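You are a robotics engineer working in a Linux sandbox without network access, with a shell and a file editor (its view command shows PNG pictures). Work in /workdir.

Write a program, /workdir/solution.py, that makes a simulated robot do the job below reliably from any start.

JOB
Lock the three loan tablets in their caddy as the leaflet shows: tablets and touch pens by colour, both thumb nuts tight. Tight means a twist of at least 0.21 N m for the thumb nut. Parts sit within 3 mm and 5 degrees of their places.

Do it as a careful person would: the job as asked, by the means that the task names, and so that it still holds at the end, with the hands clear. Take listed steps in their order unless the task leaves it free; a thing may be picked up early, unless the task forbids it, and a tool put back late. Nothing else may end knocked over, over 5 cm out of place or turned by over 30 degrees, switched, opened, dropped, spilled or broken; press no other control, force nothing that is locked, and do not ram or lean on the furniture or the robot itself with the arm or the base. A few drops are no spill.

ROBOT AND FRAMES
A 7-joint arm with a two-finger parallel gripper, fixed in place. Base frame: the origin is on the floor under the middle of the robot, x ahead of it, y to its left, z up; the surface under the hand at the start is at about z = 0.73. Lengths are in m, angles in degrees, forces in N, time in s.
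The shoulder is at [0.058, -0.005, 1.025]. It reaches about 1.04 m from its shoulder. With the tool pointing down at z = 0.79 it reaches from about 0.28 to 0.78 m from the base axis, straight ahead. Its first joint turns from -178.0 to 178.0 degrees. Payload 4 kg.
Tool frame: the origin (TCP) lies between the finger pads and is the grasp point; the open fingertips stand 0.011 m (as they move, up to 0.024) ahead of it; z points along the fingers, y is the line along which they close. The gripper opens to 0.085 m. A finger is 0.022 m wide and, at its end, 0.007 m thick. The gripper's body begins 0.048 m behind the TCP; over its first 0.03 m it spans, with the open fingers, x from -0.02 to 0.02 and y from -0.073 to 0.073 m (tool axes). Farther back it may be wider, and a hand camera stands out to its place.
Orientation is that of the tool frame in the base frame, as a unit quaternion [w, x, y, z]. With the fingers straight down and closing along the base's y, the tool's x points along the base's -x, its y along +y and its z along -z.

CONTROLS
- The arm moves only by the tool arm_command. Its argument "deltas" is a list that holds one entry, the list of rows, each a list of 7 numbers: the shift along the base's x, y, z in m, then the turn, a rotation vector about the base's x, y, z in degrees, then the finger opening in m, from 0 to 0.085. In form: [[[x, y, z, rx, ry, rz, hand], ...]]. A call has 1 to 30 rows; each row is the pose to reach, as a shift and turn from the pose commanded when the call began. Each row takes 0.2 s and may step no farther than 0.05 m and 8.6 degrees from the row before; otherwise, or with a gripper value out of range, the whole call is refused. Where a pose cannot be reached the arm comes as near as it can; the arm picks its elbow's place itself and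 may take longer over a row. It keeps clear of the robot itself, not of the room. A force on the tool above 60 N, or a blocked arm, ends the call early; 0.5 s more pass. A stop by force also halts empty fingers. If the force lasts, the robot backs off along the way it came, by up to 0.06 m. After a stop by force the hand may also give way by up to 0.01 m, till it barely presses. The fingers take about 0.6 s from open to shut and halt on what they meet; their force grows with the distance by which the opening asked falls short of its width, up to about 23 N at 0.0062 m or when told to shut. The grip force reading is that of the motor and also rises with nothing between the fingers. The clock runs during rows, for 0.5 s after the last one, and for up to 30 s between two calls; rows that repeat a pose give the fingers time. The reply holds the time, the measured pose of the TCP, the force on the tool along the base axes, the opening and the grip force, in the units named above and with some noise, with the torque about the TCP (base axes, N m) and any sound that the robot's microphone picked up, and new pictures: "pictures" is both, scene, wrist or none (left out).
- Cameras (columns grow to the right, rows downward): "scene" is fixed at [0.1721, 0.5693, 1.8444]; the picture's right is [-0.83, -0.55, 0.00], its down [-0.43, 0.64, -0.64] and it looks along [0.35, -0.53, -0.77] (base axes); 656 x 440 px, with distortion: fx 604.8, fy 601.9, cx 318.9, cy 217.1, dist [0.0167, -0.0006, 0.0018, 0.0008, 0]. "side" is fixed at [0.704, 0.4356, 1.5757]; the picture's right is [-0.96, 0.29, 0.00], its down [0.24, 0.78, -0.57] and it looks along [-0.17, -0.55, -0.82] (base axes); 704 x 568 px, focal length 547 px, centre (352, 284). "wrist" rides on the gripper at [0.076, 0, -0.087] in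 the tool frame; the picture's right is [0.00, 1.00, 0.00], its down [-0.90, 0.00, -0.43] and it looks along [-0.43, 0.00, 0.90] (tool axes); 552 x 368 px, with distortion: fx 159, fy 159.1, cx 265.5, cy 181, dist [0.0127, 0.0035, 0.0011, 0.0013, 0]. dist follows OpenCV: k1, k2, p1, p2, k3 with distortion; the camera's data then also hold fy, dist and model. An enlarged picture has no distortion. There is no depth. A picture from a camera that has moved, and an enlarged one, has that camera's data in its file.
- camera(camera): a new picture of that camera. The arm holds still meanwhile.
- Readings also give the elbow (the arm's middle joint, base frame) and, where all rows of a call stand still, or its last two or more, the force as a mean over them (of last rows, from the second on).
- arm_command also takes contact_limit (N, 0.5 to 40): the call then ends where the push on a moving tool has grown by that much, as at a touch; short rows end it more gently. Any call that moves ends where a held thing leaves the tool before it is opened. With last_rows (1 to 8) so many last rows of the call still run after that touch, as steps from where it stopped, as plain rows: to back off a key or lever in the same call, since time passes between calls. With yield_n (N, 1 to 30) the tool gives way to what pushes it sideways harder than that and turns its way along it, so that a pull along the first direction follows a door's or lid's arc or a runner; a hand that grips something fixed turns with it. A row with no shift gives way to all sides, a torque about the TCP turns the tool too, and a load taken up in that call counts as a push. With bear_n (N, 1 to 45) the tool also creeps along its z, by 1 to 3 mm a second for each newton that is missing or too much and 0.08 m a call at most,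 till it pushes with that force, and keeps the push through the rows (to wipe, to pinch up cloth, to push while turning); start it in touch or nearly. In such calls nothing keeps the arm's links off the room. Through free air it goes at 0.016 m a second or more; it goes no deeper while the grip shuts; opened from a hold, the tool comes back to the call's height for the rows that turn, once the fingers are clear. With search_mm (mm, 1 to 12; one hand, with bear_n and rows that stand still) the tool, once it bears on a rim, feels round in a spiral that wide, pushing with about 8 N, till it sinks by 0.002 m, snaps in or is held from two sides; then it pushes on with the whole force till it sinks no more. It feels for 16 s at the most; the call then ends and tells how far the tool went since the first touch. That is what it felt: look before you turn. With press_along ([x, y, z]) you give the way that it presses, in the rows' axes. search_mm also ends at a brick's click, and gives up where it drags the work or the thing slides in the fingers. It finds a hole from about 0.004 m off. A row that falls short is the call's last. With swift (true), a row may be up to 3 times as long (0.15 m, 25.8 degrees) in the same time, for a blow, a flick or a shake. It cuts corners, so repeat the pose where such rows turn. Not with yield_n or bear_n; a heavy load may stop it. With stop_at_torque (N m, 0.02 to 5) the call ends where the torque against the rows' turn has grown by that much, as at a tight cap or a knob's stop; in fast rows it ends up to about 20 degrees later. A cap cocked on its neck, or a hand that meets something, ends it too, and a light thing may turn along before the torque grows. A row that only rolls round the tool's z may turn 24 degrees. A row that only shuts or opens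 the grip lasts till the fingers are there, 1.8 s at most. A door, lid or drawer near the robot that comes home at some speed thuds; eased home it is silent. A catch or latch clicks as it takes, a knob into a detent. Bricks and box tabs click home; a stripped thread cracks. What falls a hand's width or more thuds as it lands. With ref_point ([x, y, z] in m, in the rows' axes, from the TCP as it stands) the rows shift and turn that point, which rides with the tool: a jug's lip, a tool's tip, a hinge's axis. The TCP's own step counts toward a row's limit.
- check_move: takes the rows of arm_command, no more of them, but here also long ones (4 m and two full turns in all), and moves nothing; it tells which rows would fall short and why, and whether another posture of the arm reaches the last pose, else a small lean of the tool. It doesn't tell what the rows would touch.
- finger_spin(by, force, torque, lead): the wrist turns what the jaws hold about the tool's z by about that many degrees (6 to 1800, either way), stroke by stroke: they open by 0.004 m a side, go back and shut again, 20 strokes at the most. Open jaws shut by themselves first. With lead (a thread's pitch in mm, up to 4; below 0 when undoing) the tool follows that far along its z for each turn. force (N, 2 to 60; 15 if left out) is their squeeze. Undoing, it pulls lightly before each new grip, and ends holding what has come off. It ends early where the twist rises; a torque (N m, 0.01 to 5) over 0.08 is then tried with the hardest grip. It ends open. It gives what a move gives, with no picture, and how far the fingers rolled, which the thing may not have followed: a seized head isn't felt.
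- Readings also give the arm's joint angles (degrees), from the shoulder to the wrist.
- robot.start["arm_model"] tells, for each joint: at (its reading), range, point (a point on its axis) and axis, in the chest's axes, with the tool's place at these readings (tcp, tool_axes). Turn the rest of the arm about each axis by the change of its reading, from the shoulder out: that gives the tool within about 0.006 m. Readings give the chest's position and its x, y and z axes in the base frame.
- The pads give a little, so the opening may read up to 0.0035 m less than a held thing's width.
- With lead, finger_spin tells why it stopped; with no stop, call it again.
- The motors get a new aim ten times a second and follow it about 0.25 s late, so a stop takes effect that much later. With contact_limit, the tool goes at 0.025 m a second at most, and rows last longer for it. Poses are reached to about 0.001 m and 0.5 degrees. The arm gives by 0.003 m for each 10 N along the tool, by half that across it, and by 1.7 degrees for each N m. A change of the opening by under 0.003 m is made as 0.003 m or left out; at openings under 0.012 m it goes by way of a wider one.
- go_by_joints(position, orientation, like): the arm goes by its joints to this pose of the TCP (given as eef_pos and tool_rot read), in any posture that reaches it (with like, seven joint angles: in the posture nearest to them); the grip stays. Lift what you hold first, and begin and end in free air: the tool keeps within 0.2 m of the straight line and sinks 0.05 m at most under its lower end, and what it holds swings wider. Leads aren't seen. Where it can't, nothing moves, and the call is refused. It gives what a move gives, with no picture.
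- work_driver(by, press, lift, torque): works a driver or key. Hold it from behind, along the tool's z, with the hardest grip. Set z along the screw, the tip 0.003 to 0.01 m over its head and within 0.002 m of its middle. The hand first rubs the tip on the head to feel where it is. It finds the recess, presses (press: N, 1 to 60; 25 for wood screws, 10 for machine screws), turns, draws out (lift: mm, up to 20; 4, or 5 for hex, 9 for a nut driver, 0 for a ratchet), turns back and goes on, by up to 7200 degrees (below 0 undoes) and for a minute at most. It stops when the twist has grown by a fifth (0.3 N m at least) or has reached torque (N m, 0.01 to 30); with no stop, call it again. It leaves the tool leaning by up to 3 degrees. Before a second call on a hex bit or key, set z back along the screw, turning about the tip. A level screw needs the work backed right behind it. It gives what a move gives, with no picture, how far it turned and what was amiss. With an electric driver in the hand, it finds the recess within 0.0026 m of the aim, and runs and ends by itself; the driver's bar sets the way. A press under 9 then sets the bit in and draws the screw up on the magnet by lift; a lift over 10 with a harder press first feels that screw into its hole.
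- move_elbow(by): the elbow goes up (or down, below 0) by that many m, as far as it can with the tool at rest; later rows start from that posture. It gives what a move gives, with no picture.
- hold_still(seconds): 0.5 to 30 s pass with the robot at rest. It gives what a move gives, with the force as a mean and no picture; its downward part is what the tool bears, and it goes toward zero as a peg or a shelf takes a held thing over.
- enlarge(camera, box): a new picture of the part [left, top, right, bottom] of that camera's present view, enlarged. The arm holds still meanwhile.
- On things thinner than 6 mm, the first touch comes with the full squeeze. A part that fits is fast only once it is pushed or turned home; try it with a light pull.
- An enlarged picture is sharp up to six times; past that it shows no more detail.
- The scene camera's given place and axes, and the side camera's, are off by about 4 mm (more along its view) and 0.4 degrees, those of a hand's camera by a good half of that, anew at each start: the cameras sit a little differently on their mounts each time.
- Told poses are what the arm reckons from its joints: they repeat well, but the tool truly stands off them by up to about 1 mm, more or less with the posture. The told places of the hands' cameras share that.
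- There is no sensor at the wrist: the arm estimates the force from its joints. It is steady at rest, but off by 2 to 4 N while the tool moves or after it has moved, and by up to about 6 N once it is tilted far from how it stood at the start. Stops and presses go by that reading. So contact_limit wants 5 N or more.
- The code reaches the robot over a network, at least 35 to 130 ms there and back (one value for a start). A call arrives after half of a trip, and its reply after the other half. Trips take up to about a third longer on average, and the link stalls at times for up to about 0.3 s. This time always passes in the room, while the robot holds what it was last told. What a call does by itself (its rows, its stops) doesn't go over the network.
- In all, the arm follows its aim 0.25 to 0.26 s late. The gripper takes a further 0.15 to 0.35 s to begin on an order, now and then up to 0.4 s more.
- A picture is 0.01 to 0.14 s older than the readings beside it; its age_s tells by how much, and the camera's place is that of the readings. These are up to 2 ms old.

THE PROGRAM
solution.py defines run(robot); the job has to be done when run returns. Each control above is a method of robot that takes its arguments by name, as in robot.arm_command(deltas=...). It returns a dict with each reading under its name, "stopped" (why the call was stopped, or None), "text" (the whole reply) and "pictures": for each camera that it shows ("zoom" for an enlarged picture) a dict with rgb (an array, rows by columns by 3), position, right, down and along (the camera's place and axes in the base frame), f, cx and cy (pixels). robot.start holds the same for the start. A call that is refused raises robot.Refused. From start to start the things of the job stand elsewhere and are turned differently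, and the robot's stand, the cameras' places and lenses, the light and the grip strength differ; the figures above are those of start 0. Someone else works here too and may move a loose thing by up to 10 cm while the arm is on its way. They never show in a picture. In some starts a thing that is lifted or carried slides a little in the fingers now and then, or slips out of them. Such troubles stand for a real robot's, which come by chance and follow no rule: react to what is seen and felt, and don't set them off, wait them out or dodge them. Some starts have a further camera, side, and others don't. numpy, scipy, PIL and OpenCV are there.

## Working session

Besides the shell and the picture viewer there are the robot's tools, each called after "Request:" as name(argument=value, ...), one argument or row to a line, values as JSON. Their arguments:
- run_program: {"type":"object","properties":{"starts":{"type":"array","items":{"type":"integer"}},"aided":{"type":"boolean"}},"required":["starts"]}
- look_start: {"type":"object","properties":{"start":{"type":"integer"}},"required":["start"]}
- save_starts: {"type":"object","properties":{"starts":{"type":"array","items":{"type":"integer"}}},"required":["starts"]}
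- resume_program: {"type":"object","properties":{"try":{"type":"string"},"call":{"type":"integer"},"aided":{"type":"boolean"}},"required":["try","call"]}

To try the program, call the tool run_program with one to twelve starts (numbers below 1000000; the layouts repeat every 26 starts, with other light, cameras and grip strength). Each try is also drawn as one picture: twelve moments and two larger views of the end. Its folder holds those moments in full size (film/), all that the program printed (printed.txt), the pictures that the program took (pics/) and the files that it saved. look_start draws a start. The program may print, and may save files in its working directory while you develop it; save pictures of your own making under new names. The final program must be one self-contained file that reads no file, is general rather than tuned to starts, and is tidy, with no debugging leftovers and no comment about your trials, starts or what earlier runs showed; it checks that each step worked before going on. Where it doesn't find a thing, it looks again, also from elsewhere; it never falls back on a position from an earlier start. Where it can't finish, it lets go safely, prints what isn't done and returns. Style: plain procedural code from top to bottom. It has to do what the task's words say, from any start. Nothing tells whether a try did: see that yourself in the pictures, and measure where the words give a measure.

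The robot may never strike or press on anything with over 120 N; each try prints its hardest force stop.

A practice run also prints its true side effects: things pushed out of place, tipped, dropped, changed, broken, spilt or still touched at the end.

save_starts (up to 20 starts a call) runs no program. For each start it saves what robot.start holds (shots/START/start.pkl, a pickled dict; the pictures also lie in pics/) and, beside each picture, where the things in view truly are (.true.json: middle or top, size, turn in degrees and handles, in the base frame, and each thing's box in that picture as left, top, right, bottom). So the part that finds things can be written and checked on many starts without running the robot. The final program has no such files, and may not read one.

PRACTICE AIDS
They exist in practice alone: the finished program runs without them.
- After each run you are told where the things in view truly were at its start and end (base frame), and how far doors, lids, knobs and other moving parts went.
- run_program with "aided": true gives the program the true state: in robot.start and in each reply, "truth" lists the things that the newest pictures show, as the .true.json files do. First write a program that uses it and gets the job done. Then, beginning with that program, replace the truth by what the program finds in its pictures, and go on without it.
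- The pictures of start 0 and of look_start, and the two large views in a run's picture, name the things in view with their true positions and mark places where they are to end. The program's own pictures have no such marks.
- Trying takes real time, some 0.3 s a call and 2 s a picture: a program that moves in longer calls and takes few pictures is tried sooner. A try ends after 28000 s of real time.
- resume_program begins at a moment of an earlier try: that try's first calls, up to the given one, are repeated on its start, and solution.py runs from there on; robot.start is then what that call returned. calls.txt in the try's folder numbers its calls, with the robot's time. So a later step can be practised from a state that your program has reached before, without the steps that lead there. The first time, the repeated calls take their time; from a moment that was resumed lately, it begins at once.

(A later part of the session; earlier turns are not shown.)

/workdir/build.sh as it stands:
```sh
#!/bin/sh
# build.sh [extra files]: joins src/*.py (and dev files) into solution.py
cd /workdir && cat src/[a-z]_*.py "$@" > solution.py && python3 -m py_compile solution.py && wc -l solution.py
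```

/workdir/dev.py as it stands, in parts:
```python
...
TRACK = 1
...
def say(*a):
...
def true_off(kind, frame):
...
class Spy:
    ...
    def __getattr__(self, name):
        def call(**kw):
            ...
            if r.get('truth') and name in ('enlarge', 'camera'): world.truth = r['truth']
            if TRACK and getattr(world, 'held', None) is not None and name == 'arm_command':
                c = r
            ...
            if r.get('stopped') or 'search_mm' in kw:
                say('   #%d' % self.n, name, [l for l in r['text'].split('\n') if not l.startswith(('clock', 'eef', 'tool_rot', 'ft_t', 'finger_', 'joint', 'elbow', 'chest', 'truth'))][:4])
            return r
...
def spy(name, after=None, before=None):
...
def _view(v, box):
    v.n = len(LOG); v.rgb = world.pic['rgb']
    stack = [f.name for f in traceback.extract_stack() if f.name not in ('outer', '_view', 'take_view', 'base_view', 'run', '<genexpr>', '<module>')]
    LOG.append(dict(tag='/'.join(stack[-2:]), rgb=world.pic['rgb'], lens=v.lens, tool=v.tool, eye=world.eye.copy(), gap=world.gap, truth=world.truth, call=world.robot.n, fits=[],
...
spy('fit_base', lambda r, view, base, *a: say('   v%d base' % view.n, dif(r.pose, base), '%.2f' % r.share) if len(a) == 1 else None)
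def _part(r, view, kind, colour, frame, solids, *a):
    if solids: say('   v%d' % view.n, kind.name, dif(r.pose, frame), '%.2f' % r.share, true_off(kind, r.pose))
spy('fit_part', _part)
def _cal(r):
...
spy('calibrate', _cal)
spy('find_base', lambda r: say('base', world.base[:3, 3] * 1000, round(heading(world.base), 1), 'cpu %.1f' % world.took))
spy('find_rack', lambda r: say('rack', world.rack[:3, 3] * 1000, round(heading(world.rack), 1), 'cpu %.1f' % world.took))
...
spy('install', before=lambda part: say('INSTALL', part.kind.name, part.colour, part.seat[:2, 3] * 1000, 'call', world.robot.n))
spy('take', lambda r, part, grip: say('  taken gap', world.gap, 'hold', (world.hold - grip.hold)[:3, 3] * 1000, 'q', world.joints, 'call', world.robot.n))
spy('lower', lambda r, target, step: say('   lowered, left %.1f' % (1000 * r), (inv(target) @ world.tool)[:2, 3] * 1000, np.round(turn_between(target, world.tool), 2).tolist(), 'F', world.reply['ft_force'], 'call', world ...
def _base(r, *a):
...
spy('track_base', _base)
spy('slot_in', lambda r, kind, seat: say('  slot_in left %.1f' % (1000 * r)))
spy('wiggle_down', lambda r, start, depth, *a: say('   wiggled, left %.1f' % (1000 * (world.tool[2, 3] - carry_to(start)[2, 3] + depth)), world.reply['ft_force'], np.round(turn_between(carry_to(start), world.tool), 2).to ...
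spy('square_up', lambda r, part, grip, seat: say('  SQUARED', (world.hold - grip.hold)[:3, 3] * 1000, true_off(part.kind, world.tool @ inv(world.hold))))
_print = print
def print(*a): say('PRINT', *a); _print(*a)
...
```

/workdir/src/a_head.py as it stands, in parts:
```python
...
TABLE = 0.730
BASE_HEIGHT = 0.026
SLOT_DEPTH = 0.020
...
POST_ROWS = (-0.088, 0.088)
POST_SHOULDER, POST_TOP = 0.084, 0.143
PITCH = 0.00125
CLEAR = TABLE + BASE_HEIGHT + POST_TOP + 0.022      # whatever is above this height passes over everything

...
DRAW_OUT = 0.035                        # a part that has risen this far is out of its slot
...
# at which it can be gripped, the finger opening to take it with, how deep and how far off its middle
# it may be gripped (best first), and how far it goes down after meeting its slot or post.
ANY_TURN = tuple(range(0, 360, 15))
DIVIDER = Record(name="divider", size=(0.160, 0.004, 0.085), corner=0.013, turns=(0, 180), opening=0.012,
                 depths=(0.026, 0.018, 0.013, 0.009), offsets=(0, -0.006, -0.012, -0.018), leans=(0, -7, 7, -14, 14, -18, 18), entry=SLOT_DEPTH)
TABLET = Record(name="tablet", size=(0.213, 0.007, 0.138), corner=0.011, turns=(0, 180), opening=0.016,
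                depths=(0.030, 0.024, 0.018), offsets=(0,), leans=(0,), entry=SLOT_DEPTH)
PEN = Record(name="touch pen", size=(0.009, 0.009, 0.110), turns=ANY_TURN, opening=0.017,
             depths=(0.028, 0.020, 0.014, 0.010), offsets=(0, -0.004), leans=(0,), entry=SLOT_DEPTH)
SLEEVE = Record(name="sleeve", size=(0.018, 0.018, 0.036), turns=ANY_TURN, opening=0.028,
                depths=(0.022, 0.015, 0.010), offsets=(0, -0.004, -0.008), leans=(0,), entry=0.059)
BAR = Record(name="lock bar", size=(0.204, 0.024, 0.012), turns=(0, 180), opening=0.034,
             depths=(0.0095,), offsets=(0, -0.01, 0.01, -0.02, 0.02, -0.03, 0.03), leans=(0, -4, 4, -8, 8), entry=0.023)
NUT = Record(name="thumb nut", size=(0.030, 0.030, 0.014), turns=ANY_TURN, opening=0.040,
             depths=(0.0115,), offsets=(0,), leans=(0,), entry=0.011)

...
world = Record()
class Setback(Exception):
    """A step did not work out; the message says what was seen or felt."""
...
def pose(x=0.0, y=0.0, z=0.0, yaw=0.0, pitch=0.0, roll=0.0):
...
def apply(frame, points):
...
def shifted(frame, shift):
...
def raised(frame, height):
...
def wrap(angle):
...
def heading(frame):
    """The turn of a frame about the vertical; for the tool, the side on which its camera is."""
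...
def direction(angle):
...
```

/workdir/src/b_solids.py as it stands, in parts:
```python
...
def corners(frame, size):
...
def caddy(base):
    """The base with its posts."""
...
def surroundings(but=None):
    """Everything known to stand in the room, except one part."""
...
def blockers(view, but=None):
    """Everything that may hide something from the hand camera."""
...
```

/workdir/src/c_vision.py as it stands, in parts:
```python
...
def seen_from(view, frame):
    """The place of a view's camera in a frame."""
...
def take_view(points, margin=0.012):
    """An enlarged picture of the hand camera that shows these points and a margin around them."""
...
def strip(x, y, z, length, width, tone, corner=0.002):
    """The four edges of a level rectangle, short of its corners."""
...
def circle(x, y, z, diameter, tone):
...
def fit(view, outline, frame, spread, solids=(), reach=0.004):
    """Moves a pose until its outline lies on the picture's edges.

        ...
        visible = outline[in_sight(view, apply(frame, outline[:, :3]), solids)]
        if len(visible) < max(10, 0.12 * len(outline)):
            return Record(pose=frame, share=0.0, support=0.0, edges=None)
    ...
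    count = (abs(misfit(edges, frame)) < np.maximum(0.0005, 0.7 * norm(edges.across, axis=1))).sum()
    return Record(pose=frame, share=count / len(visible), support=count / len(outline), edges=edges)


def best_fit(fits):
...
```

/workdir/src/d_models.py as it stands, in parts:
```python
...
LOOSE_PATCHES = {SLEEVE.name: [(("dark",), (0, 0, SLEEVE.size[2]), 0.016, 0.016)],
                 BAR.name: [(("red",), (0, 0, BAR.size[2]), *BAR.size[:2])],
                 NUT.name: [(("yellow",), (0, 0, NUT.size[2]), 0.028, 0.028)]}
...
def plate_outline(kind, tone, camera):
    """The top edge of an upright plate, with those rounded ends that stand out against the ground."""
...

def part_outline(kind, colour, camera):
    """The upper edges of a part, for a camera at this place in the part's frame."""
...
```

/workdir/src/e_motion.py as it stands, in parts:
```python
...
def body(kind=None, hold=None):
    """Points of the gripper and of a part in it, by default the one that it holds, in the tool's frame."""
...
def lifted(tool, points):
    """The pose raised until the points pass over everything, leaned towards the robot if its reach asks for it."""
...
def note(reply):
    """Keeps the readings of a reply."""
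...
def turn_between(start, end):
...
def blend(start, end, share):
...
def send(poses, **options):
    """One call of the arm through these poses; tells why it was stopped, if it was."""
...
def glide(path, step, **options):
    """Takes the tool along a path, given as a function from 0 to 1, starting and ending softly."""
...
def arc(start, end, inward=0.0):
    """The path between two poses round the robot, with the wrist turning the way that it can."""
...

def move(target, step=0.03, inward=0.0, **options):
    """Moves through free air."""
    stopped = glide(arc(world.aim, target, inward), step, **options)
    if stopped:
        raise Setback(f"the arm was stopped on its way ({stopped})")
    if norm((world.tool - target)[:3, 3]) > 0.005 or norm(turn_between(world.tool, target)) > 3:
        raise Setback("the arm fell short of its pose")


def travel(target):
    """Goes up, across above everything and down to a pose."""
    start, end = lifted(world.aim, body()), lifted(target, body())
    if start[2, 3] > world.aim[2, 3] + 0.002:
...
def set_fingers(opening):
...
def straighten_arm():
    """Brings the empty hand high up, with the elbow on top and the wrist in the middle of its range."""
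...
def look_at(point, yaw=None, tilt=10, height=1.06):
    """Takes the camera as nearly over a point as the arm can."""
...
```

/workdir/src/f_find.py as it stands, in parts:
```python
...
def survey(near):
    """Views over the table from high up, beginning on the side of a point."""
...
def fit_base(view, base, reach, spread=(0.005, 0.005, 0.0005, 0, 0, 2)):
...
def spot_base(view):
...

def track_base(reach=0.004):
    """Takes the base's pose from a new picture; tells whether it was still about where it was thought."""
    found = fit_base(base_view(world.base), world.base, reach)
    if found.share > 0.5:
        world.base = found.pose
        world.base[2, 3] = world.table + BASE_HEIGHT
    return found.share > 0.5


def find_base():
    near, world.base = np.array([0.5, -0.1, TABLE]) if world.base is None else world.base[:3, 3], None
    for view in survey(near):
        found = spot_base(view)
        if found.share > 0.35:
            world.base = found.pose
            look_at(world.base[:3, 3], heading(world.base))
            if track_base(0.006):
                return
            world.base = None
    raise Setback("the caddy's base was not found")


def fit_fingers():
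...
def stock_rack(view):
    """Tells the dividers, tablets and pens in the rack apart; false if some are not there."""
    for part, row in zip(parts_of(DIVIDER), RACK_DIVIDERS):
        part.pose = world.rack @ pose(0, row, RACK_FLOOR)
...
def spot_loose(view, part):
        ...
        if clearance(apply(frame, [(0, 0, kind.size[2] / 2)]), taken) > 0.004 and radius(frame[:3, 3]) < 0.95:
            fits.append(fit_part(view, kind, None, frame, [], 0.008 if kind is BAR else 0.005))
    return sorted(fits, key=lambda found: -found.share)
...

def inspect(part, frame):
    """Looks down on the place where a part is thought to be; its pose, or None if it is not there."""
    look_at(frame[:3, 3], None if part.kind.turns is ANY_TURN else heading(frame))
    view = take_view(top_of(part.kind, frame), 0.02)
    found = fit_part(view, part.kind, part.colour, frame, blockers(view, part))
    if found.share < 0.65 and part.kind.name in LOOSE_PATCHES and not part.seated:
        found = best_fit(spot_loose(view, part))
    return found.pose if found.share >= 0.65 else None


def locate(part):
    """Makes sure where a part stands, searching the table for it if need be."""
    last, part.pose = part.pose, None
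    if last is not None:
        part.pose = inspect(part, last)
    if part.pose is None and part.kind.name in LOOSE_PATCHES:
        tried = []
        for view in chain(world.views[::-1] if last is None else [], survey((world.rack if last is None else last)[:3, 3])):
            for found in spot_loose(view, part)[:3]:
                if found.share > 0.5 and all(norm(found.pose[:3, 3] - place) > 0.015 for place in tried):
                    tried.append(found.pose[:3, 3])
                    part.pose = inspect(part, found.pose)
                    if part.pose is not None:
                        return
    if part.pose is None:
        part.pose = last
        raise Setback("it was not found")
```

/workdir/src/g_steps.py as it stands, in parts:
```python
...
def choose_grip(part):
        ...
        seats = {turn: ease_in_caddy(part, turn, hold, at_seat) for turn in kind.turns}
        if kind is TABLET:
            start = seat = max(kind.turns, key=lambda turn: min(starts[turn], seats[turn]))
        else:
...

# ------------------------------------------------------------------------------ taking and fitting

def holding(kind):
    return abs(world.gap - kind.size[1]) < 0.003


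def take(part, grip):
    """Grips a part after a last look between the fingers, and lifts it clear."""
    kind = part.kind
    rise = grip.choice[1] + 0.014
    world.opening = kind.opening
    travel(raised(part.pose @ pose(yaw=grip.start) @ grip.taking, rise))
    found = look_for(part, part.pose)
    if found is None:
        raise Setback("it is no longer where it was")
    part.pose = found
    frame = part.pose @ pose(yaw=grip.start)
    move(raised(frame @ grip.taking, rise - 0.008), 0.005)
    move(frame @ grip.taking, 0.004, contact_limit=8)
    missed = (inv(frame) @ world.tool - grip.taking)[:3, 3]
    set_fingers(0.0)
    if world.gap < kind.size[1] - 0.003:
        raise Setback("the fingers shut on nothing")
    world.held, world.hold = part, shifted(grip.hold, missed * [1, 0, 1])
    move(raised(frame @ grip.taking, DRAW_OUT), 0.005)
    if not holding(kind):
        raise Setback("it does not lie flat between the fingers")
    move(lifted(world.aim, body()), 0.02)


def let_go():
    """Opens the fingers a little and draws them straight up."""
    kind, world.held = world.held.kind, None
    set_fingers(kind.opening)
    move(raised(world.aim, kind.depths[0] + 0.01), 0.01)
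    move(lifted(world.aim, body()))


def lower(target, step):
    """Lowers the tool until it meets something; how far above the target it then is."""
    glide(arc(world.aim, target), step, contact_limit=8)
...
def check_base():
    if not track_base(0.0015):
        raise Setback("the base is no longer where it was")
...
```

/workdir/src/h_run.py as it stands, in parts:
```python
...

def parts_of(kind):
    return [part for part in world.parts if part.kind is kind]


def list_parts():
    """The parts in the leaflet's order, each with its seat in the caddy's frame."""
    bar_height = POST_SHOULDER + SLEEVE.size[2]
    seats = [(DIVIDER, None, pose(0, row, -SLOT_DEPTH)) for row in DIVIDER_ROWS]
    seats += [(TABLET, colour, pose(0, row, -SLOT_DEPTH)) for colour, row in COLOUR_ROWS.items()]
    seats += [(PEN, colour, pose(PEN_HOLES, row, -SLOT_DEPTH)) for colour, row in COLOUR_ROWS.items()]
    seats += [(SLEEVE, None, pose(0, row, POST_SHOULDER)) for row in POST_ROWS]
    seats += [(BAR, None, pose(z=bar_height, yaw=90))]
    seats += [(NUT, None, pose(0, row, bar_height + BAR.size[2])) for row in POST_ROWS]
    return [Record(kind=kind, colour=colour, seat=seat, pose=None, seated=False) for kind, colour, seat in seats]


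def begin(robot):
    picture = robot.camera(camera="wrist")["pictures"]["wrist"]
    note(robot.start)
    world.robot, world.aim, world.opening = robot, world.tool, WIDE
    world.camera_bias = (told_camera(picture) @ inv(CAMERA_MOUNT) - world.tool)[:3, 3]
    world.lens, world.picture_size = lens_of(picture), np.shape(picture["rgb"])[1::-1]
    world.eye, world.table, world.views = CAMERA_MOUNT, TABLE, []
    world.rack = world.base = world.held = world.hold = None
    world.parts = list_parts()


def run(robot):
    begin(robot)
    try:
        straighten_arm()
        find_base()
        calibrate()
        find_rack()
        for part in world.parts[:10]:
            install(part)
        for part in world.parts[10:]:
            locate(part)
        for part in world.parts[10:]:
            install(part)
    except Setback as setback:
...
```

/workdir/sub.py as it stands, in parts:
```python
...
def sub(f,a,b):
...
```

View /workdir/runs/024_start0/film.png

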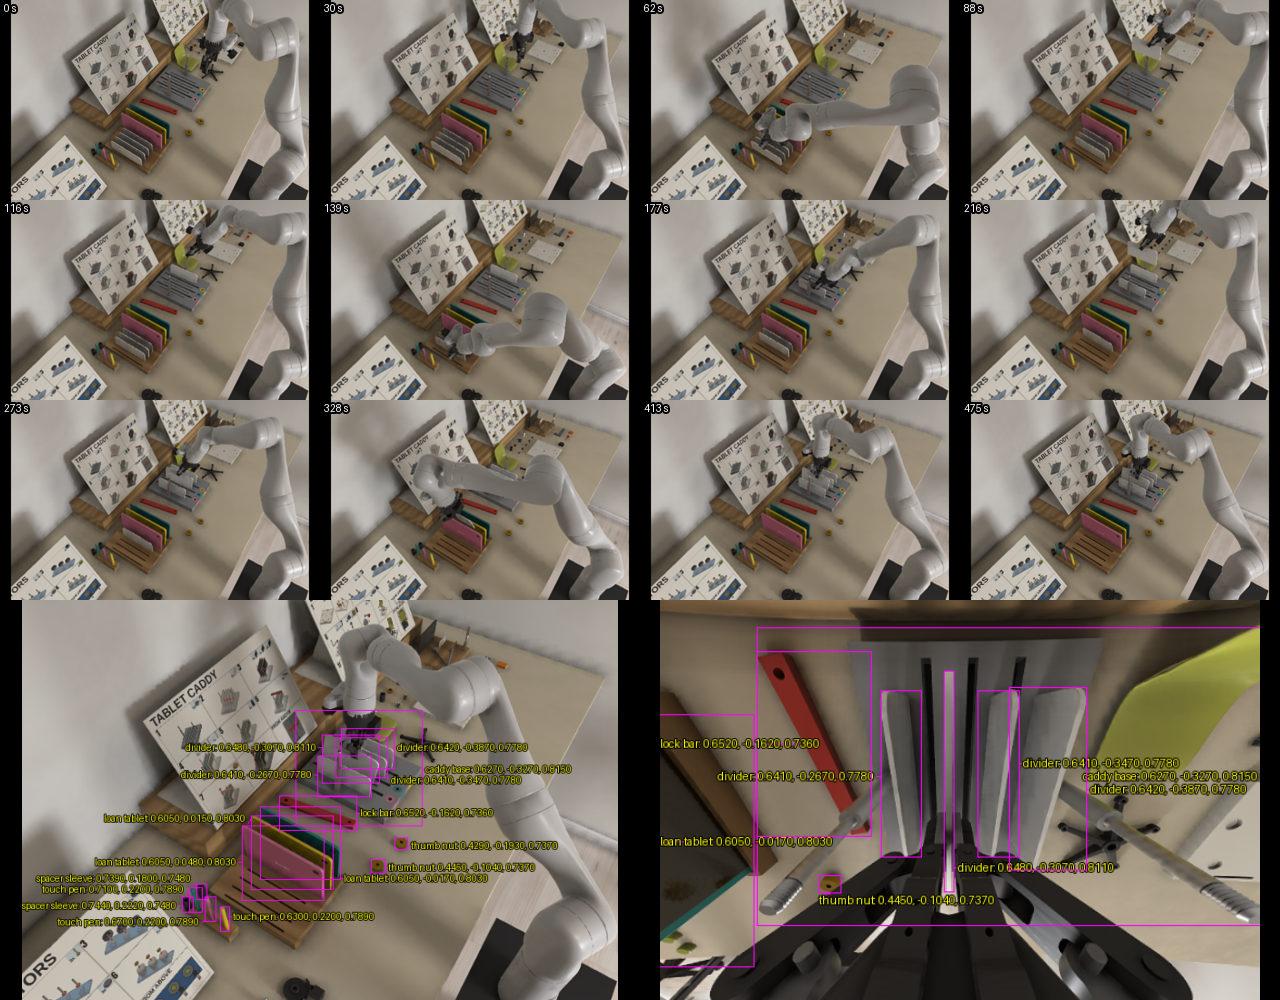

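```bash
cd /workdir; cp -r src src_024; cat > ed1.py <<'EOF'
from sub import *
# kinds
sub('a', '''# it may be gripped (best first), and how far it goes down after meeting its slot or post.''', '''# it may be gripped (best first), how far it goes down after meeting its slot or post, and how much of
# that way may be left when it stops, as it may have slid down in the fingers.''')
sub('a', '''leans=(0, -7, 7, -14, 14, -18, 18), entry=SLOT_DEPTH)''', '''leans=(0, -7, 7, -14, 14, -18, 18),
                 entry=SLOT_DEPTH, slack=0.003)''')
sub('a', '''depths=(0.030, 0.024, 0.018), offsets=(0,), leans=(0,), entry=SLOT_DEPTH)''', '''depths=(0.030, 0.024, 0.018), offsets=(0,), leans=(0,), entry=SLOT_DEPTH, slack=0.003)''')
sub('a', '''offsets=(0, -0.004), leans=(0,), entry=SLOT_DEPTH)''', '''offsets=(0, -0.004), leans=(0,), entry=SLOT_DEPTH, slack=0.015)''')
sub('a', '''leans=(0,), entry=0.059)''', '''leans=(0,), entry=0.059, slack=0.018)''')
sub('a', '''leans=(0, -4, 4, -8, 8), entry=0.023)''', '''leans=(0, -4, 4, -8, 8),
             entry=0.023, slack=0.007)''')
sub('a', '''leans=(0,), entry=0.011)''', '''leans=(0,), entry=0.011, slack=0.0015)''')
sub('a', '''PITCH = 0.00125
''', '''PITCH, THREAD = 0.00125, 0.007          # a nut goes down this far in one turn, and in all
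TIGHT = 0.25                            # the twist (N m) that a nut has to bear, with a margin
''')
# fit: small visible parts count too
sub('c', "if len(visible) < max(10, 0.12 * len(outline)):", "if len(visible) < 10:")
sub('c', "return Record(pose=frame, share=count / len(visible), support=count / len(outline), edges=edges)", "return Record(pose=frame, share=count / max(len(visible), 0.04 * len(outline)), support=count / len(outline), edges=edges)")
func('d', 'part_outline', '''
def part_outline(kind, colour, camera, on_post=False):
    """The upper edges of a part, for a camera at this place in the part's frame."""
    length, width, height = kind.size
    if kind in (DIVIDER, TABLET):
        return plate_outline(kind, colour or "light", camera)
    if kind is PEN:
        rim, bores = circle(0, 0, height - 0.0008, width, colour), []
    elif kind is SLEEVE:
        rim, bores = circle(0, 0, height, width, "dark"), [circle(0, 0, height, 0.0087, "dark")]
    elif kind is NUT:
        rim, bores = circle(0, 0, height, 0.0295, "yellow"), [circle(0, 0, height, 0.0085, "dark")]
    else:
        rim, bores = strip(0, 0, height, length, width, "red"), [circle(row, 0, height, 0.009, "dark") for row in POST_ROWS]
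    sight = camera - rim[:, :3]
    return np.vstack([rim[(sight * rim[:, 6:9]).sum(1) < 0.02 * sight[:, 2]], *([] if on_post else bores)])
''')
func('e', 'move', '''
def move(target, step=0.03, inward=0.0, **options):
    """Moves through free air."""
    for bulge in (inward, 0.0):
        stopped = glide(arc(world.aim, target, bulge), step, **options)
        if stopped:
            raise Setback(f"the arm was stopped on its way ({stopped})")
        if norm((world.tool - target)[:3, 3]) < 0.002 and norm(turn_between(world.tool, target)) < 1.5:
            return
    if norm((world.tool - target)[:3, 3]) > 0.005 or norm(turn_between(world.tool, target)) > 3:
        raise Setback("the arm fell short of its pose")
''')
func('f', 'base_view', '''
def views_round(point):
    """A wide view from above a place where something has been, and then views from elsewhere."""
    look_at(point, height=1.12)
    yield take_view([*point[:2], world.table], 0.2)
    yield from survey(point)


def base_view(base):
    return take_view(corners(base @ pose(-0.014), (0.264, 0.208, 0)))
''')
func('f', 'track_base', '''
def track_base(reach=0.004):
    """Takes the base's pose from a new picture; tells whether it was still about where it was thought."""
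    found = fit_base(base_view(world.base), world.base, reach)
    if found.share > 0.5 and found.support > 0.08:
        world.base = found.pose
        world.base[2, 3] = world.table + BASE_HEIGHT
    return found.share > 0.5
''')
func('f', 'find_base', '''
def find_base():
    last = world.base
    for view in survey(np.array([0.5, -0.1, TABLE])) if last is None else views_round(last[:3, 3]):
        found = spot_base(view)
        if found.share > 0.35:
            world.base = found.pose
            look_at(world.base[:3, 3], heading(world.base))
            if track_base(0.006):
                return
            world.base = last
    raise Setback("the caddy's base was not found")
''')
func('f', 'fit_part', '''
def fit_part(view, part, frame, solids, reach=0.004, lengthwise=0.004):
    spread = (lengthwise, 0.004, 0, 0, 0, 0 if part.kind.turns is ANY_TURN else 2)
    for scope in (reach, 0.002):
        found = fit(view, part_outline(part.kind, part.colour, seen_from(view, frame), part.seated), frame, spread, solids, scope)
        frame = found.pose
    return found
''')
sub('f', "fits.append(fit_part(view, kind, None, frame, [], 0.008 if kind is BAR else 0.005))", "fits.append(fit_part(view, part, frame, [], 0.008 if kind is BAR else 0.005))")
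func('f', 'look_for', '')
func('f', 'inspect', '''
def inspect(part, frame):
    """The pose of a part as its top shows it near a place under the camera, or None if it is not there."""
    view = take_view(top_of(part.kind, frame), 0.02)
    solids = blockers(view, part)
    found = fit_part(view, part, frame, solids)
    if found.share < 0.65:
        found = best_fit(fit_part(view, part, shifted(frame, 0.007 * direction(angle)), solids) for angle in range(0, 360, 45))
    if found.share < 0.65 and part.kind.name in LOOSE_PATCHES and not part.seated:
        found = best_fit(spot_loose(view, part))
    return found.pose if found.share >= 0.65 else None


def inspect_place(part, frame):
    """Looks down on a place outside the caddy."""
    part.seated = False
    look_at(frame[:3, 3], None if part.kind.turns is ANY_TURN else heading(frame))
    return inspect(part, frame)


def inspect_seat(part):
    """Looks down on a part's seat; a pen from a little aside, so that its top stands out from its ring."""
    part.seated = True
    for _ in range(2):
        seat = world.base @ part.seat
        look_at(apply(seat, (0.06 if part.kind is PEN else 0, 0, 0)), heading(world.base))
        if track_base():
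            break
        find_base()
    found = inspect(part, world.base @ part.seat)
    part.seated = found is not None
    return found


def search(part, views):
    """Looks for a loose part in some views and checks each likely place from above."""
    tried = []
    for view in views:
        for found in spot_loose(view, part)[:3]:
            if found.share > 0.5 and all(norm(found.pose[:3, 3] - place) > 0.015 for place in tried):
                tried.append(found.pose[:3, 3])
                confirmed = inspect_place(part, found.pose)
                if confirmed is not None:
                    return confirmed
    return None
''')
func('f', 'locate', '''
def locate(part):
    """Makes sure where a part stands: where it was last seen, in its seat or anywhere on the table."""
    last, found = part.pose, None
    if last is not None and not part.seated:
        found = inspect_place(part, last)
    if last is not None and found is None:
        found = inspect_seat(part)
    if found is None and part.kind.name in LOOSE_PATCHES:
        found = search(part, chain(world.views[::-1], survey(world.rack[:3, 3])) if last is None else views_round(last[:3, 3]))
    if found is None:
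        raise Setback("it was not found")
    part.pose = found
''')
sub('g', "        if kind is TABLET:\n", "        if kind is TABLET or part.seated:\n")
s = open('src/g_steps.py').read()
s = s[:s.index('# ------------------------------------------------------------------------------ taking and fitting')]
s += '''# ------------------------------------------------------------------------------ taking and fitting

def holding(kind):
    return abs(world.gap - kind.size[1]) < 0.003


def carry_to(frame):
    """The pose of the tool that puts the held part into a pose."""
    return frame @ world.hold


def height_over(frame):
    """How far the held part is above a pose."""
    return world.tool[2, 3] - carry_to(frame)[2, 3]


def seat_of(part):
    """The pose that the held part is to have in the caddy."""
    return world.base @ part.seat @ pose(yaw=world.grip.seat)


def close_on(frame, tool):
    """Shuts the fingers on a part, and notes by how much the tool has missed its pose in the part's frame."""
    world.hold = shifted(world.grip.hold, (inv(frame) @ world.tool - tool)[:3, 3] * [1, 0, 1])
    set_fingers(0.0)


def grasp(part):
    """Grips a part after a last look between the fingers."""
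    kind, grip = part.kind, choose_grip(part)
    rise = grip.choice[1] + 0.014
    world.opening, world.grip = kind.opening, grip
    travel(raised(part.pose @ pose(yaw=grip.start) @ grip.taking, rise))
    view = take_view(top_of(kind, part.pose))
    found = fit_part(view, part, part.pose, blockers(view, part), 0.003, 0 if kind in (DIVIDER, TABLET) else 0.004)
    if found.share > 0.55:
        part.pose = found.pose
    elif found.share < 0.3 and not part.seated:
        raise Setback("it is no longer where it was")
    frame = part.pose @ pose(yaw=grip.start)
    move(raised(frame @ grip.taking, rise - 0.008), 0.005)
    move(frame @ grip.taking, 0.004, contact_limit=8)
    close_on(frame, grip.taking)
    if world.gap < kind.size[1] - 0.003:
        raise Setback("the fingers shut on nothing")
    world.held = part


def lift(part):
    move(raised(part.pose @ pose(yaw=world.grip.start) @ world.grip.taking, DRAW_OUT), 0.005)
    if not holding(part.kind):
        raise Setback("it does not lie flat between the fingers")
    move(lifted(world.aim, body()), 0.02)


def let_go():
    """Opens the fingers a little and draws them straight up."""
    kind, world.held = world.held.kind, None
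    set_fingers(kind.opening)
    move(raised(world.aim, kind.depths[0] + 0.01), 0.01)
    move(lifted(world.aim, body()))


def push(poses, **options):
    """Takes the held part through poses until it meets something; tells whether it did."""
    stopped = send([carry_to(frame) for frame in poses], **options)
    if not holding(world.held.kind):
        raise Setback("it has left the fingers")
    return bool(stopped)


def lower(frame, step):
    """Lowers the held part towards a pose until it meets something; how far above the pose it then is."""
    glide(arc(world.aim, carry_to(frame)), step, contact_limit=8)
    if not holding(world.held.kind):
        raise Setback("it has left the fingers")
    return height_over(frame)


def wiggle_down(start, depth, across, along=0.0):
    """Lowers the held part from a pose by some depth, wiggling it so that it finds its opening."""
    phases = np.arange(1, 31) * np.pi / 3
    swell = np.minimum(1, np.minimum(phases, phases[-1] - phases) / np.pi)
    return not push([raised(start @ pose(size * along * np.cos(phase), size * across * np.sin(phase)), -depth * phase / phases[-1])
                     for phase, size in zip(phases, swell)], contact_limit=12)


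def slot_in(kind, seat):
    """Puts one corner of the held plate into its slot, draws it against the slot's end and lowers the rest.

    Tells whether the corner went in."""
    half, slope = kind.size[0] / 2, np.degrees(0.0056 / kind.size[0])

    def cornered(depth, shift, share=1.0):
        return seat @ pose(shift - half, 0, SLOT_DEPTH - depth, pitch=-share * slope) @ pose(half)

    stations = [cornered(0.0035, 0.002), cornered(0.0035, -0.0022), cornered(0.011, -0.0018), cornered(0.013, 0, 0)]
    move(carry_to(cornered(-0.016, 0.002)), 0.004)
    if lower(cornered(-0.002, 0.002), 0.002) > 0.002 or not wiggle_down(cornered(-0.002, 0.002), 0.0055, 0.002):
        return False
    if not push([blend(start, end, share) for start, end in zip(stations, stations[1:]) for share in np.linspace(0, 1, 8)[1:]], contact_limit=12):
        lower(seat, 0.002)
    return True


def square_up(part):
    """Stands the held plate on the caddy beside its slot and grips it anew."""
    seat = seat_of(part)
    stand = raised(shifted(seat, world.base[:3, 1] * (0.009 if part.seat[1, 3] <= 0 else -0.009)), SLOT_DEPTH)
    move(carry_to(raised(seat, SLOT_DEPTH + 0.022)), 0.004)
    move(carry_to(raised(stand, 0.022)), 0.004)
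    lower(stand, 0.002)
    stand = stand @ pose((inv(stand) @ world.tool @ inv(world.hold))[0, 3])
    set_fingers(part.kind.opening)
    move(stand @ world.grip.hold, 0.003)
    close_on(stand, world.grip.hold)
    if not holding(part.kind):
        raise Setback("it has left the fingers")
    move(raised(world.aim, 0.016), 0.004)


def insert_plate(part):
    """Slots a plate in.  The way in which it fails to go in tells to which side it sits in the fingers."""
    for attempt in range(6):
        entered = slot_in(part.kind, seat_of(part))
        if height_over(seat_of(part)) < part.kind.slack:
            return
        square_up(part)
        if attempt > 0:
            world.hold = shifted(world.hold, [-0.0022 if entered else 0.0022, 0, 0])
        if not track_base(0.0015):
            break
    raise Setback("it does not go into its slot")


def work_down(frame, entry):
    """Lowers the held part into a pose, wiggling it into its opening and past any ledge on the way."""
    move(carry_to(raised(frame, entry + 0.016)), 0.004)
    left = entry + 0.002 + lower(raised(frame, entry + 0.002), 0.002)
    for _ in range(3):
        if left > 0.001 and wiggle_down(raised(frame, left), min(0.006, left), 0.0015, 0.0015):
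            left = lower(frame, 0.003)
        else:
            break
    return height_over(frame)


def insert_peg(part):
    """Lowers a pen into its hole or a part over its post, trying along the pads where it lands on the rim."""
    kind = part.kind
    bottom = THREAD if kind is NUT else 0
    for shift in (0, 0.002, -0.002, 0.004, -0.004, 0.006, -0.006, 0.008, -0.008)[:9 if kind is PEN else 3]:
        if work_down(seat_of(part) @ pose(shift, 0, bottom), kind.entry - bottom) < kind.slack:
            return
    raise Setback("it does not go in")


def insert(part):
    """Brings the held part over its place and lowers it in."""
    for _ in range(2):
        travel(carry_to(raised(seat_of(part), part.kind.entry + 0.018)))
        if track_base(0.0015):
            break
        find_base()
        if ease_in_caddy(part, world.grip.seat, world.hold, surroundings(part)) < 0.1:
            put_back(part)
            raise Setback("the base has been moved to where this grip does not do")
    (insert_plate if part.kind in (DIVIDER, TABLET) else insert_peg)(part)
    part.seated = True


def put_back(part):
    """Puts the held part down where it was taken from."""
    frame = part.pose @ pose(yaw=world.grip.start)
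    travel(carry_to(raised(frame, DRAW_OUT + 0.01)))
    if part.kind.name in LOOSE_PATCHES:
        lower(frame, 0.002)
    else:
        work_down(frame, 0.026)
    let_go()


# -------------------------------------------------------------------------------- tightening a nut

def stroke_of(part):
    """The angles between which the tool has room and reach to turn round the nut's post."""
    seat, ends = world.base @ part.seat, []
    solids = near(surroundings(part), seat)
    for way in (5, -5):
        angle = world.grip.seat
        while abs(angle - world.grip.seat) < 80 and ease(NUT, seat @ pose(yaw=angle + way), world.hold, THREAD, solids) > 0.1:
            angle += way
        ends.append(angle)
    return ends


def angle_round(seat, near_angle):
    """How the tool is turned round a post."""
    return near_angle + wrap(heading(inv(seat) @ world.aim @ inv(world.hold)) - near_angle)


def turn_round(seat, angle, height, **options):
    """Turns the tool round a post to an angle, as it goes to a height above the nut's seat."""
    start = np.array([height_over(seat), angle_round(seat, angle)])

    def path(share):
        rise, turn = start + share * ([height, angle] - start)
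        return carry_to(seat @ pose(z=rise, yaw=turn))

    return glide(path, 0.03, **options)


def twist(seat):
    """The mean twist that the tool feels about a post."""
    reply = note(world.robot.hold_still(seconds=0.6))
    return reply["ft_torque"][2] + np.cross((world.tool - seat)[:3, 3], reply["ft_force"])[2]


def bears(seat, angle, height):
    """Turns the nut on in small steps, past a whole flat if the pads slip; the greatest twist that it bore."""
    slack, twists = twist(seat), []
    for step in range(3, 37, 3):
        turn_round(seat, angle - step, height)
        twists.append(twist(seat))
        if twists[-1] - slack > 1.5 * TIGHT or (step >= 9 and max(twists) - slack < 0.4 * TIGHT):
            break
    set_fingers(NUT.opening)
    return max(twists) - max(slack, twist(seat))


def screw_down(part):
    """Turns the held nut down its post stroke by stroke, until it is tight."""
    seat, (start, end) = world.base @ part.seat, stroke_of(part)
    height, turned = np.clip(height_over(seat), 0, THREAD), 0
    while turned < 3600:
        angle = angle_round(seat, end)
        height = max(0, height - PITCH * (angle - end) / 360)
        turn_round(seat, end, height, **({"stop_at_torque": 0.45} if height < 0.0015 else {}))
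        turned += max(30, angle - angle_round(seat, end))
        set_fingers(NUT.opening)
        if turn_round(seat, start, height):
            raise Setback("the hand met something as it turned")
        set_fingers(0.0)
        if not holding(NUT):
            raise Setback("it is no longer on its post")
        if height < 0.001:
            if bears(seat, start, height) > TIGHT:
                part.tight = True
                return
            set_fingers(0.0)
    raise Setback("it does not come tight")


'''
open('src/g_steps.py', 'w').write(s)
func('h', 'parts_of', '''
def parts_of(kind):
    return [part for part in world.parts if part.kind is kind]


def name_of(part):
    return f"{part.colour} {part.kind.name}" if part.colour else part.kind.name


def is_done(part):
    """Whether a part sits upright in its seat, as it was last seen, and tight if it is a nut."""
    if not part.seated or part.kind is NUT:
        return part.tight
    return norm((part.pose - world.base @ part.seat)[:2, 3]) < 0.0045


def recover(part):
    """Gets the hand free and clear after a setback.  A plate or pen that is still held stays in the hand."""
    send([world.aim] * 3)
    if world.held is not None and (part.seated or not holding(part.kind)):
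        let_go()
    elif world.held is None and world.opening < part.kind.opening:
        set_fingers(part.kind.opening)
    move(raised(world.aim, max(0, min(0.05, CLEAR - apply(world.aim, body())[:, 2].min()))), 0.005)
    move(lifted(world.aim, body()), 0.02)
    if world.held is not None and part.kind.name in LOOSE_PATCHES:
        put_back(part)
    if world.held is None:
        straighten_arm()


def install(part):
    """Sees to it that a part sits in its seat, whatever it takes from where the part is now."""
    trouble = None
    for _ in range(7):
        try:
            if trouble is not None:
                recover(part)
            trouble = None
            if world.held is None:
                locate(part)
                if is_done(part):
                    return
                grasp(part)
                if part.seated:
                    lower(seat_of(part), 0.002)
                else:
                    lift(part)
            if not part.seated:
                insert(part)
            if part.kind is NUT:
                screw_down(part)
            let_go()
        except (Setback, world.robot.Refused) as setback:
            trouble = setback
            print(f"{name_of(part)}: {setback}")
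    raise Setback(f"{name_of(part)}: {trouble or 'it does not stay upright'}")
''')
sub('h', "pose=None, seated=False)", "pose=None, seated=False, tight=False)")
sub('h', "world.rack = world.base = world.held = world.hold = None", "world.rack = world.base = world.held = world.hold = world.grip = None")
EOF
python3 ed1.py
python3 - <<'EOF'
from sub import *
sub('dev.py', "def _part(r, view, kind, colour, frame, solids, *a):\n    if solids:", "def _part(r, view, part, frame, solids, *a):\n    kind = part.kind\n    if solids:")
sub('dev.py', "spy('take', lambda r, part, grip: say('  taken gap', world.gap, 'hold', (world.hold - grip.hold)[:3, 3] * 1000, 'q', world.joints, 'call', world.robot.n))",
 "spy('grasp', lambda r, part: say('  taken gap', world.gap, 'hold', (world.hold - world.grip.hold)[:3, 3] * 1000, 'F', world.reply['finger_force'], 'call', world.robot.n))")
sub('dev.py', "spy('lower', lambda r, target, step: say('   lowered, left %.1f' % (1000 * r), (inv(target) @ world.tool)[:2, 3] * 1000, np.round(turn_between(target, world.tool), 2).tolist(), 'F', world.reply['ft_force'], 'call', world.robot.n))",
 "spy('lower', lambda r, frame, step: say('   lowered, left %.1f' % (1000 * r), (inv(frame) @ world.tool @ inv(world.hold))[:2, 3] * 1000, 'F', world.reply['ft_force'], 'call', world.robot.n))")
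sub('dev.py', "say('  slot_in left %.1f' % (1000 * r))", "say('  slot_in', r, 'left %.1f' % (1000 * height_over(seat)))")
sub('dev.py', "world.reply['ft_force'], np.round(turn_between(carry_to(start), world.tool), 2).tolist()))", "r, world.reply['ft_force']))")
sub('dev.py', "spy('square_up', lambda r, part, grip, seat: say('  SQUARED', (world.hold - grip.hold)[:3, 3] * 1000, true_off(part.kind, world.tool @ inv(world.hold))))",
'''spy('square_up', lambda r, part: say('  SQUARED', (world.hold - world.grip.hold)[:3, 3] * 1000, true_off(part.kind, world.tool @ inv(world.hold))))
spy('twist', lambda r, seat: say('   twist %.3f' % r, 'at %.0f' % angle_round(seat, world.grip.seat), 'gap', world.gap))
spy('bears', lambda r, seat, *a: say('  BEARS %.3f' % r, true_off(NUT, seat)))
spy('stroke_of', lambda r, part: say('  stroke', r))
spy('turn_round', lambda r, seat, angle, height, **k: say('   turned to %.0f h %.1f' % (angle_round(seat, angle), 1000 * height), r, world.reply['ft_force'], world.gap, true_off(NUT, seat)) if world.opening == 0 and abs(angle - stroke_end()) < 1 else None)
def stroke_end(): return world.ends[1]
spy('stroke_of', lambda r, part: setattr(world, 'ends', r))
def _letgo():
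    world.last = world.held
    if world.held.seated: say('   before release', true_off(world.held.kind, world.base @ world.held.seat))
def _letgone(r):
    world.truth = world.reply.get('truth')
    if world.last.seated: say('   after release', true_off(world.last.kind, world.base @ world.last.seat))
spy('let_go', _letgone, _letgo)
spy('put_back', before=lambda part: say('  PUT BACK'))''')
sub('dev.py', "if TRACK and getattr(world, 'held', None) is not None and name == 'arm_command':", "if r.get('sound') or 'sound' in r.get('text', ''): say('   SOUND #%d' % self.n, [l for l in r['text'].split('\\n') if 'sound' in l])\n            if TRACK and r.get('truth') and getattr(world, 'held', None) is not None and not world.held.seated and name == 'arm_command':")
sub('dev.py', "'ft_t', 'finger_'", "'ft_', 'finger_'")
EOF
sh build.sh dev.py
```

```text
1431 solution.py
```

Request:
run_program(
  starts=[0,3,5],
  aided=true,
)

```text
start 0: the program ran to its end; ended at 2079 s after 830 calls; force stops 0; side effects: none; picture: runs/025_start0/film.png
truly, at the start (base frame, m): caddy base middle [0.627, -0.327, 0.815], turned -90.0 degrees; loan tablet middle [0.605, -0.017, 0.803], turned -90.0 degrees; loan tablet middle [0.605, 0.015, 0.803], turned -90.0 degrees; loan tablet middle [0.605, 0.048, 0.803], turned -90.0 degrees; divider middle [0.605, 0.08, 0.776], turned -90.0 degrees; divider middle [0.605, 0.107, 0.776], turned -90.0 degrees; divider middle [0.605, 0.134, 0.776], turned -90.0 degrees; divider middle [0.605, 0.161, 0.776], turned -90.0 degrees; touch pen middle [0.63, 0.22, 0.789], turned -90.0 degrees; touch pen middle [0.67, 0.22, 0.789], turned -90.0 degrees; touch pen middle [0.71, 0.22, 0.789], turned -90.0 degrees; lock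 bar middle [0.652, -0.162, 0.736], turned 9.0 degrees; spacer sleeve middle [0.744, 0.222, 0.748], turned 137.0 degrees; spacer sleeve middle [0.739, 0.18, 0.748], turned -32.0 degrees; thumb nut middle [0.429, -0.193, 0.737], turned 105.0 degrees; thumb nut middle [0.445, -0.104, 0.737], turned -85.0 degrees
truly, at the end (base frame, m): caddy base middle [0.627, -0.326, 0.815], turned -90.0 degrees; loan tablet middle [0.64, -0.327, 0.805], turned -90.0 degrees; loan tablet middle [0.641, -0.366, 0.805], turned -90.0 degrees; loan tablet middle [0.64, -0.286, 0.805], turned -90.0 degrees; divider middle [0.641, -0.306, 0.778], turned -90.0 degrees; divider middle [0.64, -0.347, 0.778], turned -90.0 degrees; divider middle [0.641, -0.266, 0.778], turned -90.0 degrees; divider middle [0.641, -0.387, 0.778], turned -90.0 degrees; touch pen middle [0.513, -0.366, 0.791], turned -103.0 degrees; touch pen middle [0.514, -0.286, 0.791], turned -119.0 degrees; touch pen middle [0.513, -0.326, 0.791], turned -105.0 degrees; lock bar middle [0.642, -0.326, 0.882], turned -90.0 degrees; spacer sleeve middle [0.642, -0.239, 0.858], turned -58.0 degrees; spacer sleeve middle [0.641, -0.414, 0.858], turned -94.0 degrees; thumb nut middle [0.641, -0.238, 0.895], turned 127.0 degrees; thumb nut middle [0.64, -0.414, 0.895], turned -147.0 degrees

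start 3: the program ran to its end; ended at 1873 s after 735 calls; force stops 0; side effects: none; picture: runs/025_start3/film.png
truly, at the start (base frame, m): caddy base middle [0.608, -0.114, 0.815], turned 82.0 degrees; loan tablet middle [0.605, 0.183, 0.803], turned -90.0 degrees; loan tablet middle [0.605, 0.215, 0.803], turned -90.0 degrees; loan tablet middle [0.605, 0.248, 0.803], turned -90.0 degrees; divider middle [0.605, 0.28, 0.776], turned -90.0 degrees; divider middle [0.605, 0.307, 0.776], turned -90.0 degrees; divider middle [0.605, 0.334, 0.776], turned -90.0 degrees; divider middle [0.605, 0.361, 0.776], turned -90.0 degrees; touch pen middle [0.63, 0.42, 0.789], turned -90.0 degrees; touch pen middle [0.67, 0.42, 0.789], turned -90.0 degrees; touch pen middle [0.71, 0.42, 0.789], turned -90.0 degrees; lock bar middle [0.459, 0.058, 0.736], turned -177.0 degrees; spacer sleeve middle [0.441, 0.296, 0.748], turned -86.0 degrees; spacer sleeve middle [0.745, 0.31, 0.748], turned -104.0 degrees; thumb nut middle [0.317, 0.07, 0.737], turned -70.0 degrees; thumb nut middle [0.588, 0.131, 0.737], turned 43.0 degrees
truly, at the end (base frame, m): caddy base middle [0.605, -0.121, 0.815], turned 79.0 degrees; loan tablet middle [0.592, -0.119, 0.805], turned 79.0 degrees; loan tablet middle [0.599, -0.079, 0.805], turned 79.0 degrees; loan tablet middle [0.584, -0.158, 0.805], turned 79.0 degrees; divider middle [0.587, -0.138, 0.778], turned -101.0 degrees; divider middle [0.595, -0.099, 0.778], turned -101.0 degrees; divider middle [0.58, -0.177, 0.778], turned -101.0 degrees; divider middle [0.602, -0.059, 0.778], turned -101.0 degrees; touch pen middle [0.724, -0.104, 0.791], turned 64.0 degrees; touch pen middle [0.706, -0.185, 0.791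], turned -134.0 degrees; touch pen middle [0.713, -0.146, 0.791], turned -134.0 degrees; lock bar middle [0.591, -0.119, 0.882], turned 79.0 degrees; spacer sleeve middle [0.608, -0.032, 0.858], turned -142.0 degrees; spacer sleeve middle [0.575, -0.205, 0.858], turned -144.0 degrees; thumb nut middle [0.575, -0.205, 0.895], turned 44.0 degrees; thumb nut middle [0.608, -0.032, 0.895], turned -21.0 degrees

start 5: the program ran to its end; ended at 1970 s after 741 calls; force stops 0; side effects: none; picture: runs/025_start5/film.png
truly, at the start (base frame, m): caddy base middle [0.67, -0.181, 0.815], turned -96.0 degrees; loan tablet middle [0.655, 0.133, 0.803], turned -90.0 degrees; loan tablet middle [0.655, 0.165, 0.803], turned -90.0 degrees; loan tablet middle [0.655, 0.198, 0.803], turned -90.0 degrees; divider middle [0.655, 0.23, 0.776], turned -90.0 degrees; divider middle [0.655, 0.257, 0.776], turned -90.0 degrees; divider middle [0.655, 0.284, 0.776], turned -90.0 degrees; divider middle [0.655, 0.311, 0.776], turned -90.0 degrees; touch pen middle [0.68, 0.37, 0.789], turned -90.0 degrees; touch pen middle [0.72, 0.37, 0.789], turned -90.0 degrees; touch pen middle [0.76, 0.37, 0.789], turned -90.0 degrees; lock bar middle [0.634, -0.015, 0.736], turned 6.0 degrees; spacer sleeve middle [0.419, 0.176, 0.748], turned 153.0 degrees; spacer sleeve middle [0.469, 0.157, 0.748], turned 76.0 degrees; thumb nut middle [0.542, 0.07, 0.737], turned -138.0 degrees; thumb nut middle [0.616, 0.091, 0.737], turned -73.0 degrees
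truly, at the end (base frame, m): caddy base middle [0.67, -0.181, 0.815], turned -96.0 degrees; loan tablet middle [0.683, -0.182, 0.805], turned -96.0 degrees; loan tablet middle [0.681, -0.222, 0.805], turned -96.0 degrees; loan tablet middle [0.687, -0.142, 0.805], turned -96.0 degrees; divider middle [0.686, -0.162, 0.778], turned -96.0 degrees; divider middle [0.682, -0.202, 0.778], turned -96.0 degrees; divider middle [0.69, -0.122, 0.778], turned -96.0 degrees; divider middle [0.678, -0.242, 0.778], turned -96.0 degrees; touch pen middle [0.553, -0.208, 0.791], turned -126.0 degrees; touch pen middle [0.56, -0.129, 0.791], turned -140.0 degrees; touch pen middle [0.556, -0.169, 0.791], turned -126.0 degrees; lock bar middle [0.684, -0.181, 0.882], turned -96.0 degrees; spacer sleeve middle [0.693, -0.094, 0.858], turned 115.0 degrees; spacer sleeve middle [0.675, -0.269, 0.858], turned 44.0 degrees; thumb nut middle [0.675, -0.269, 0.895], turned -166.0 degrees; thumb nut middle [0.693, -0.094, 0.895], turned -155.0 degrees
```

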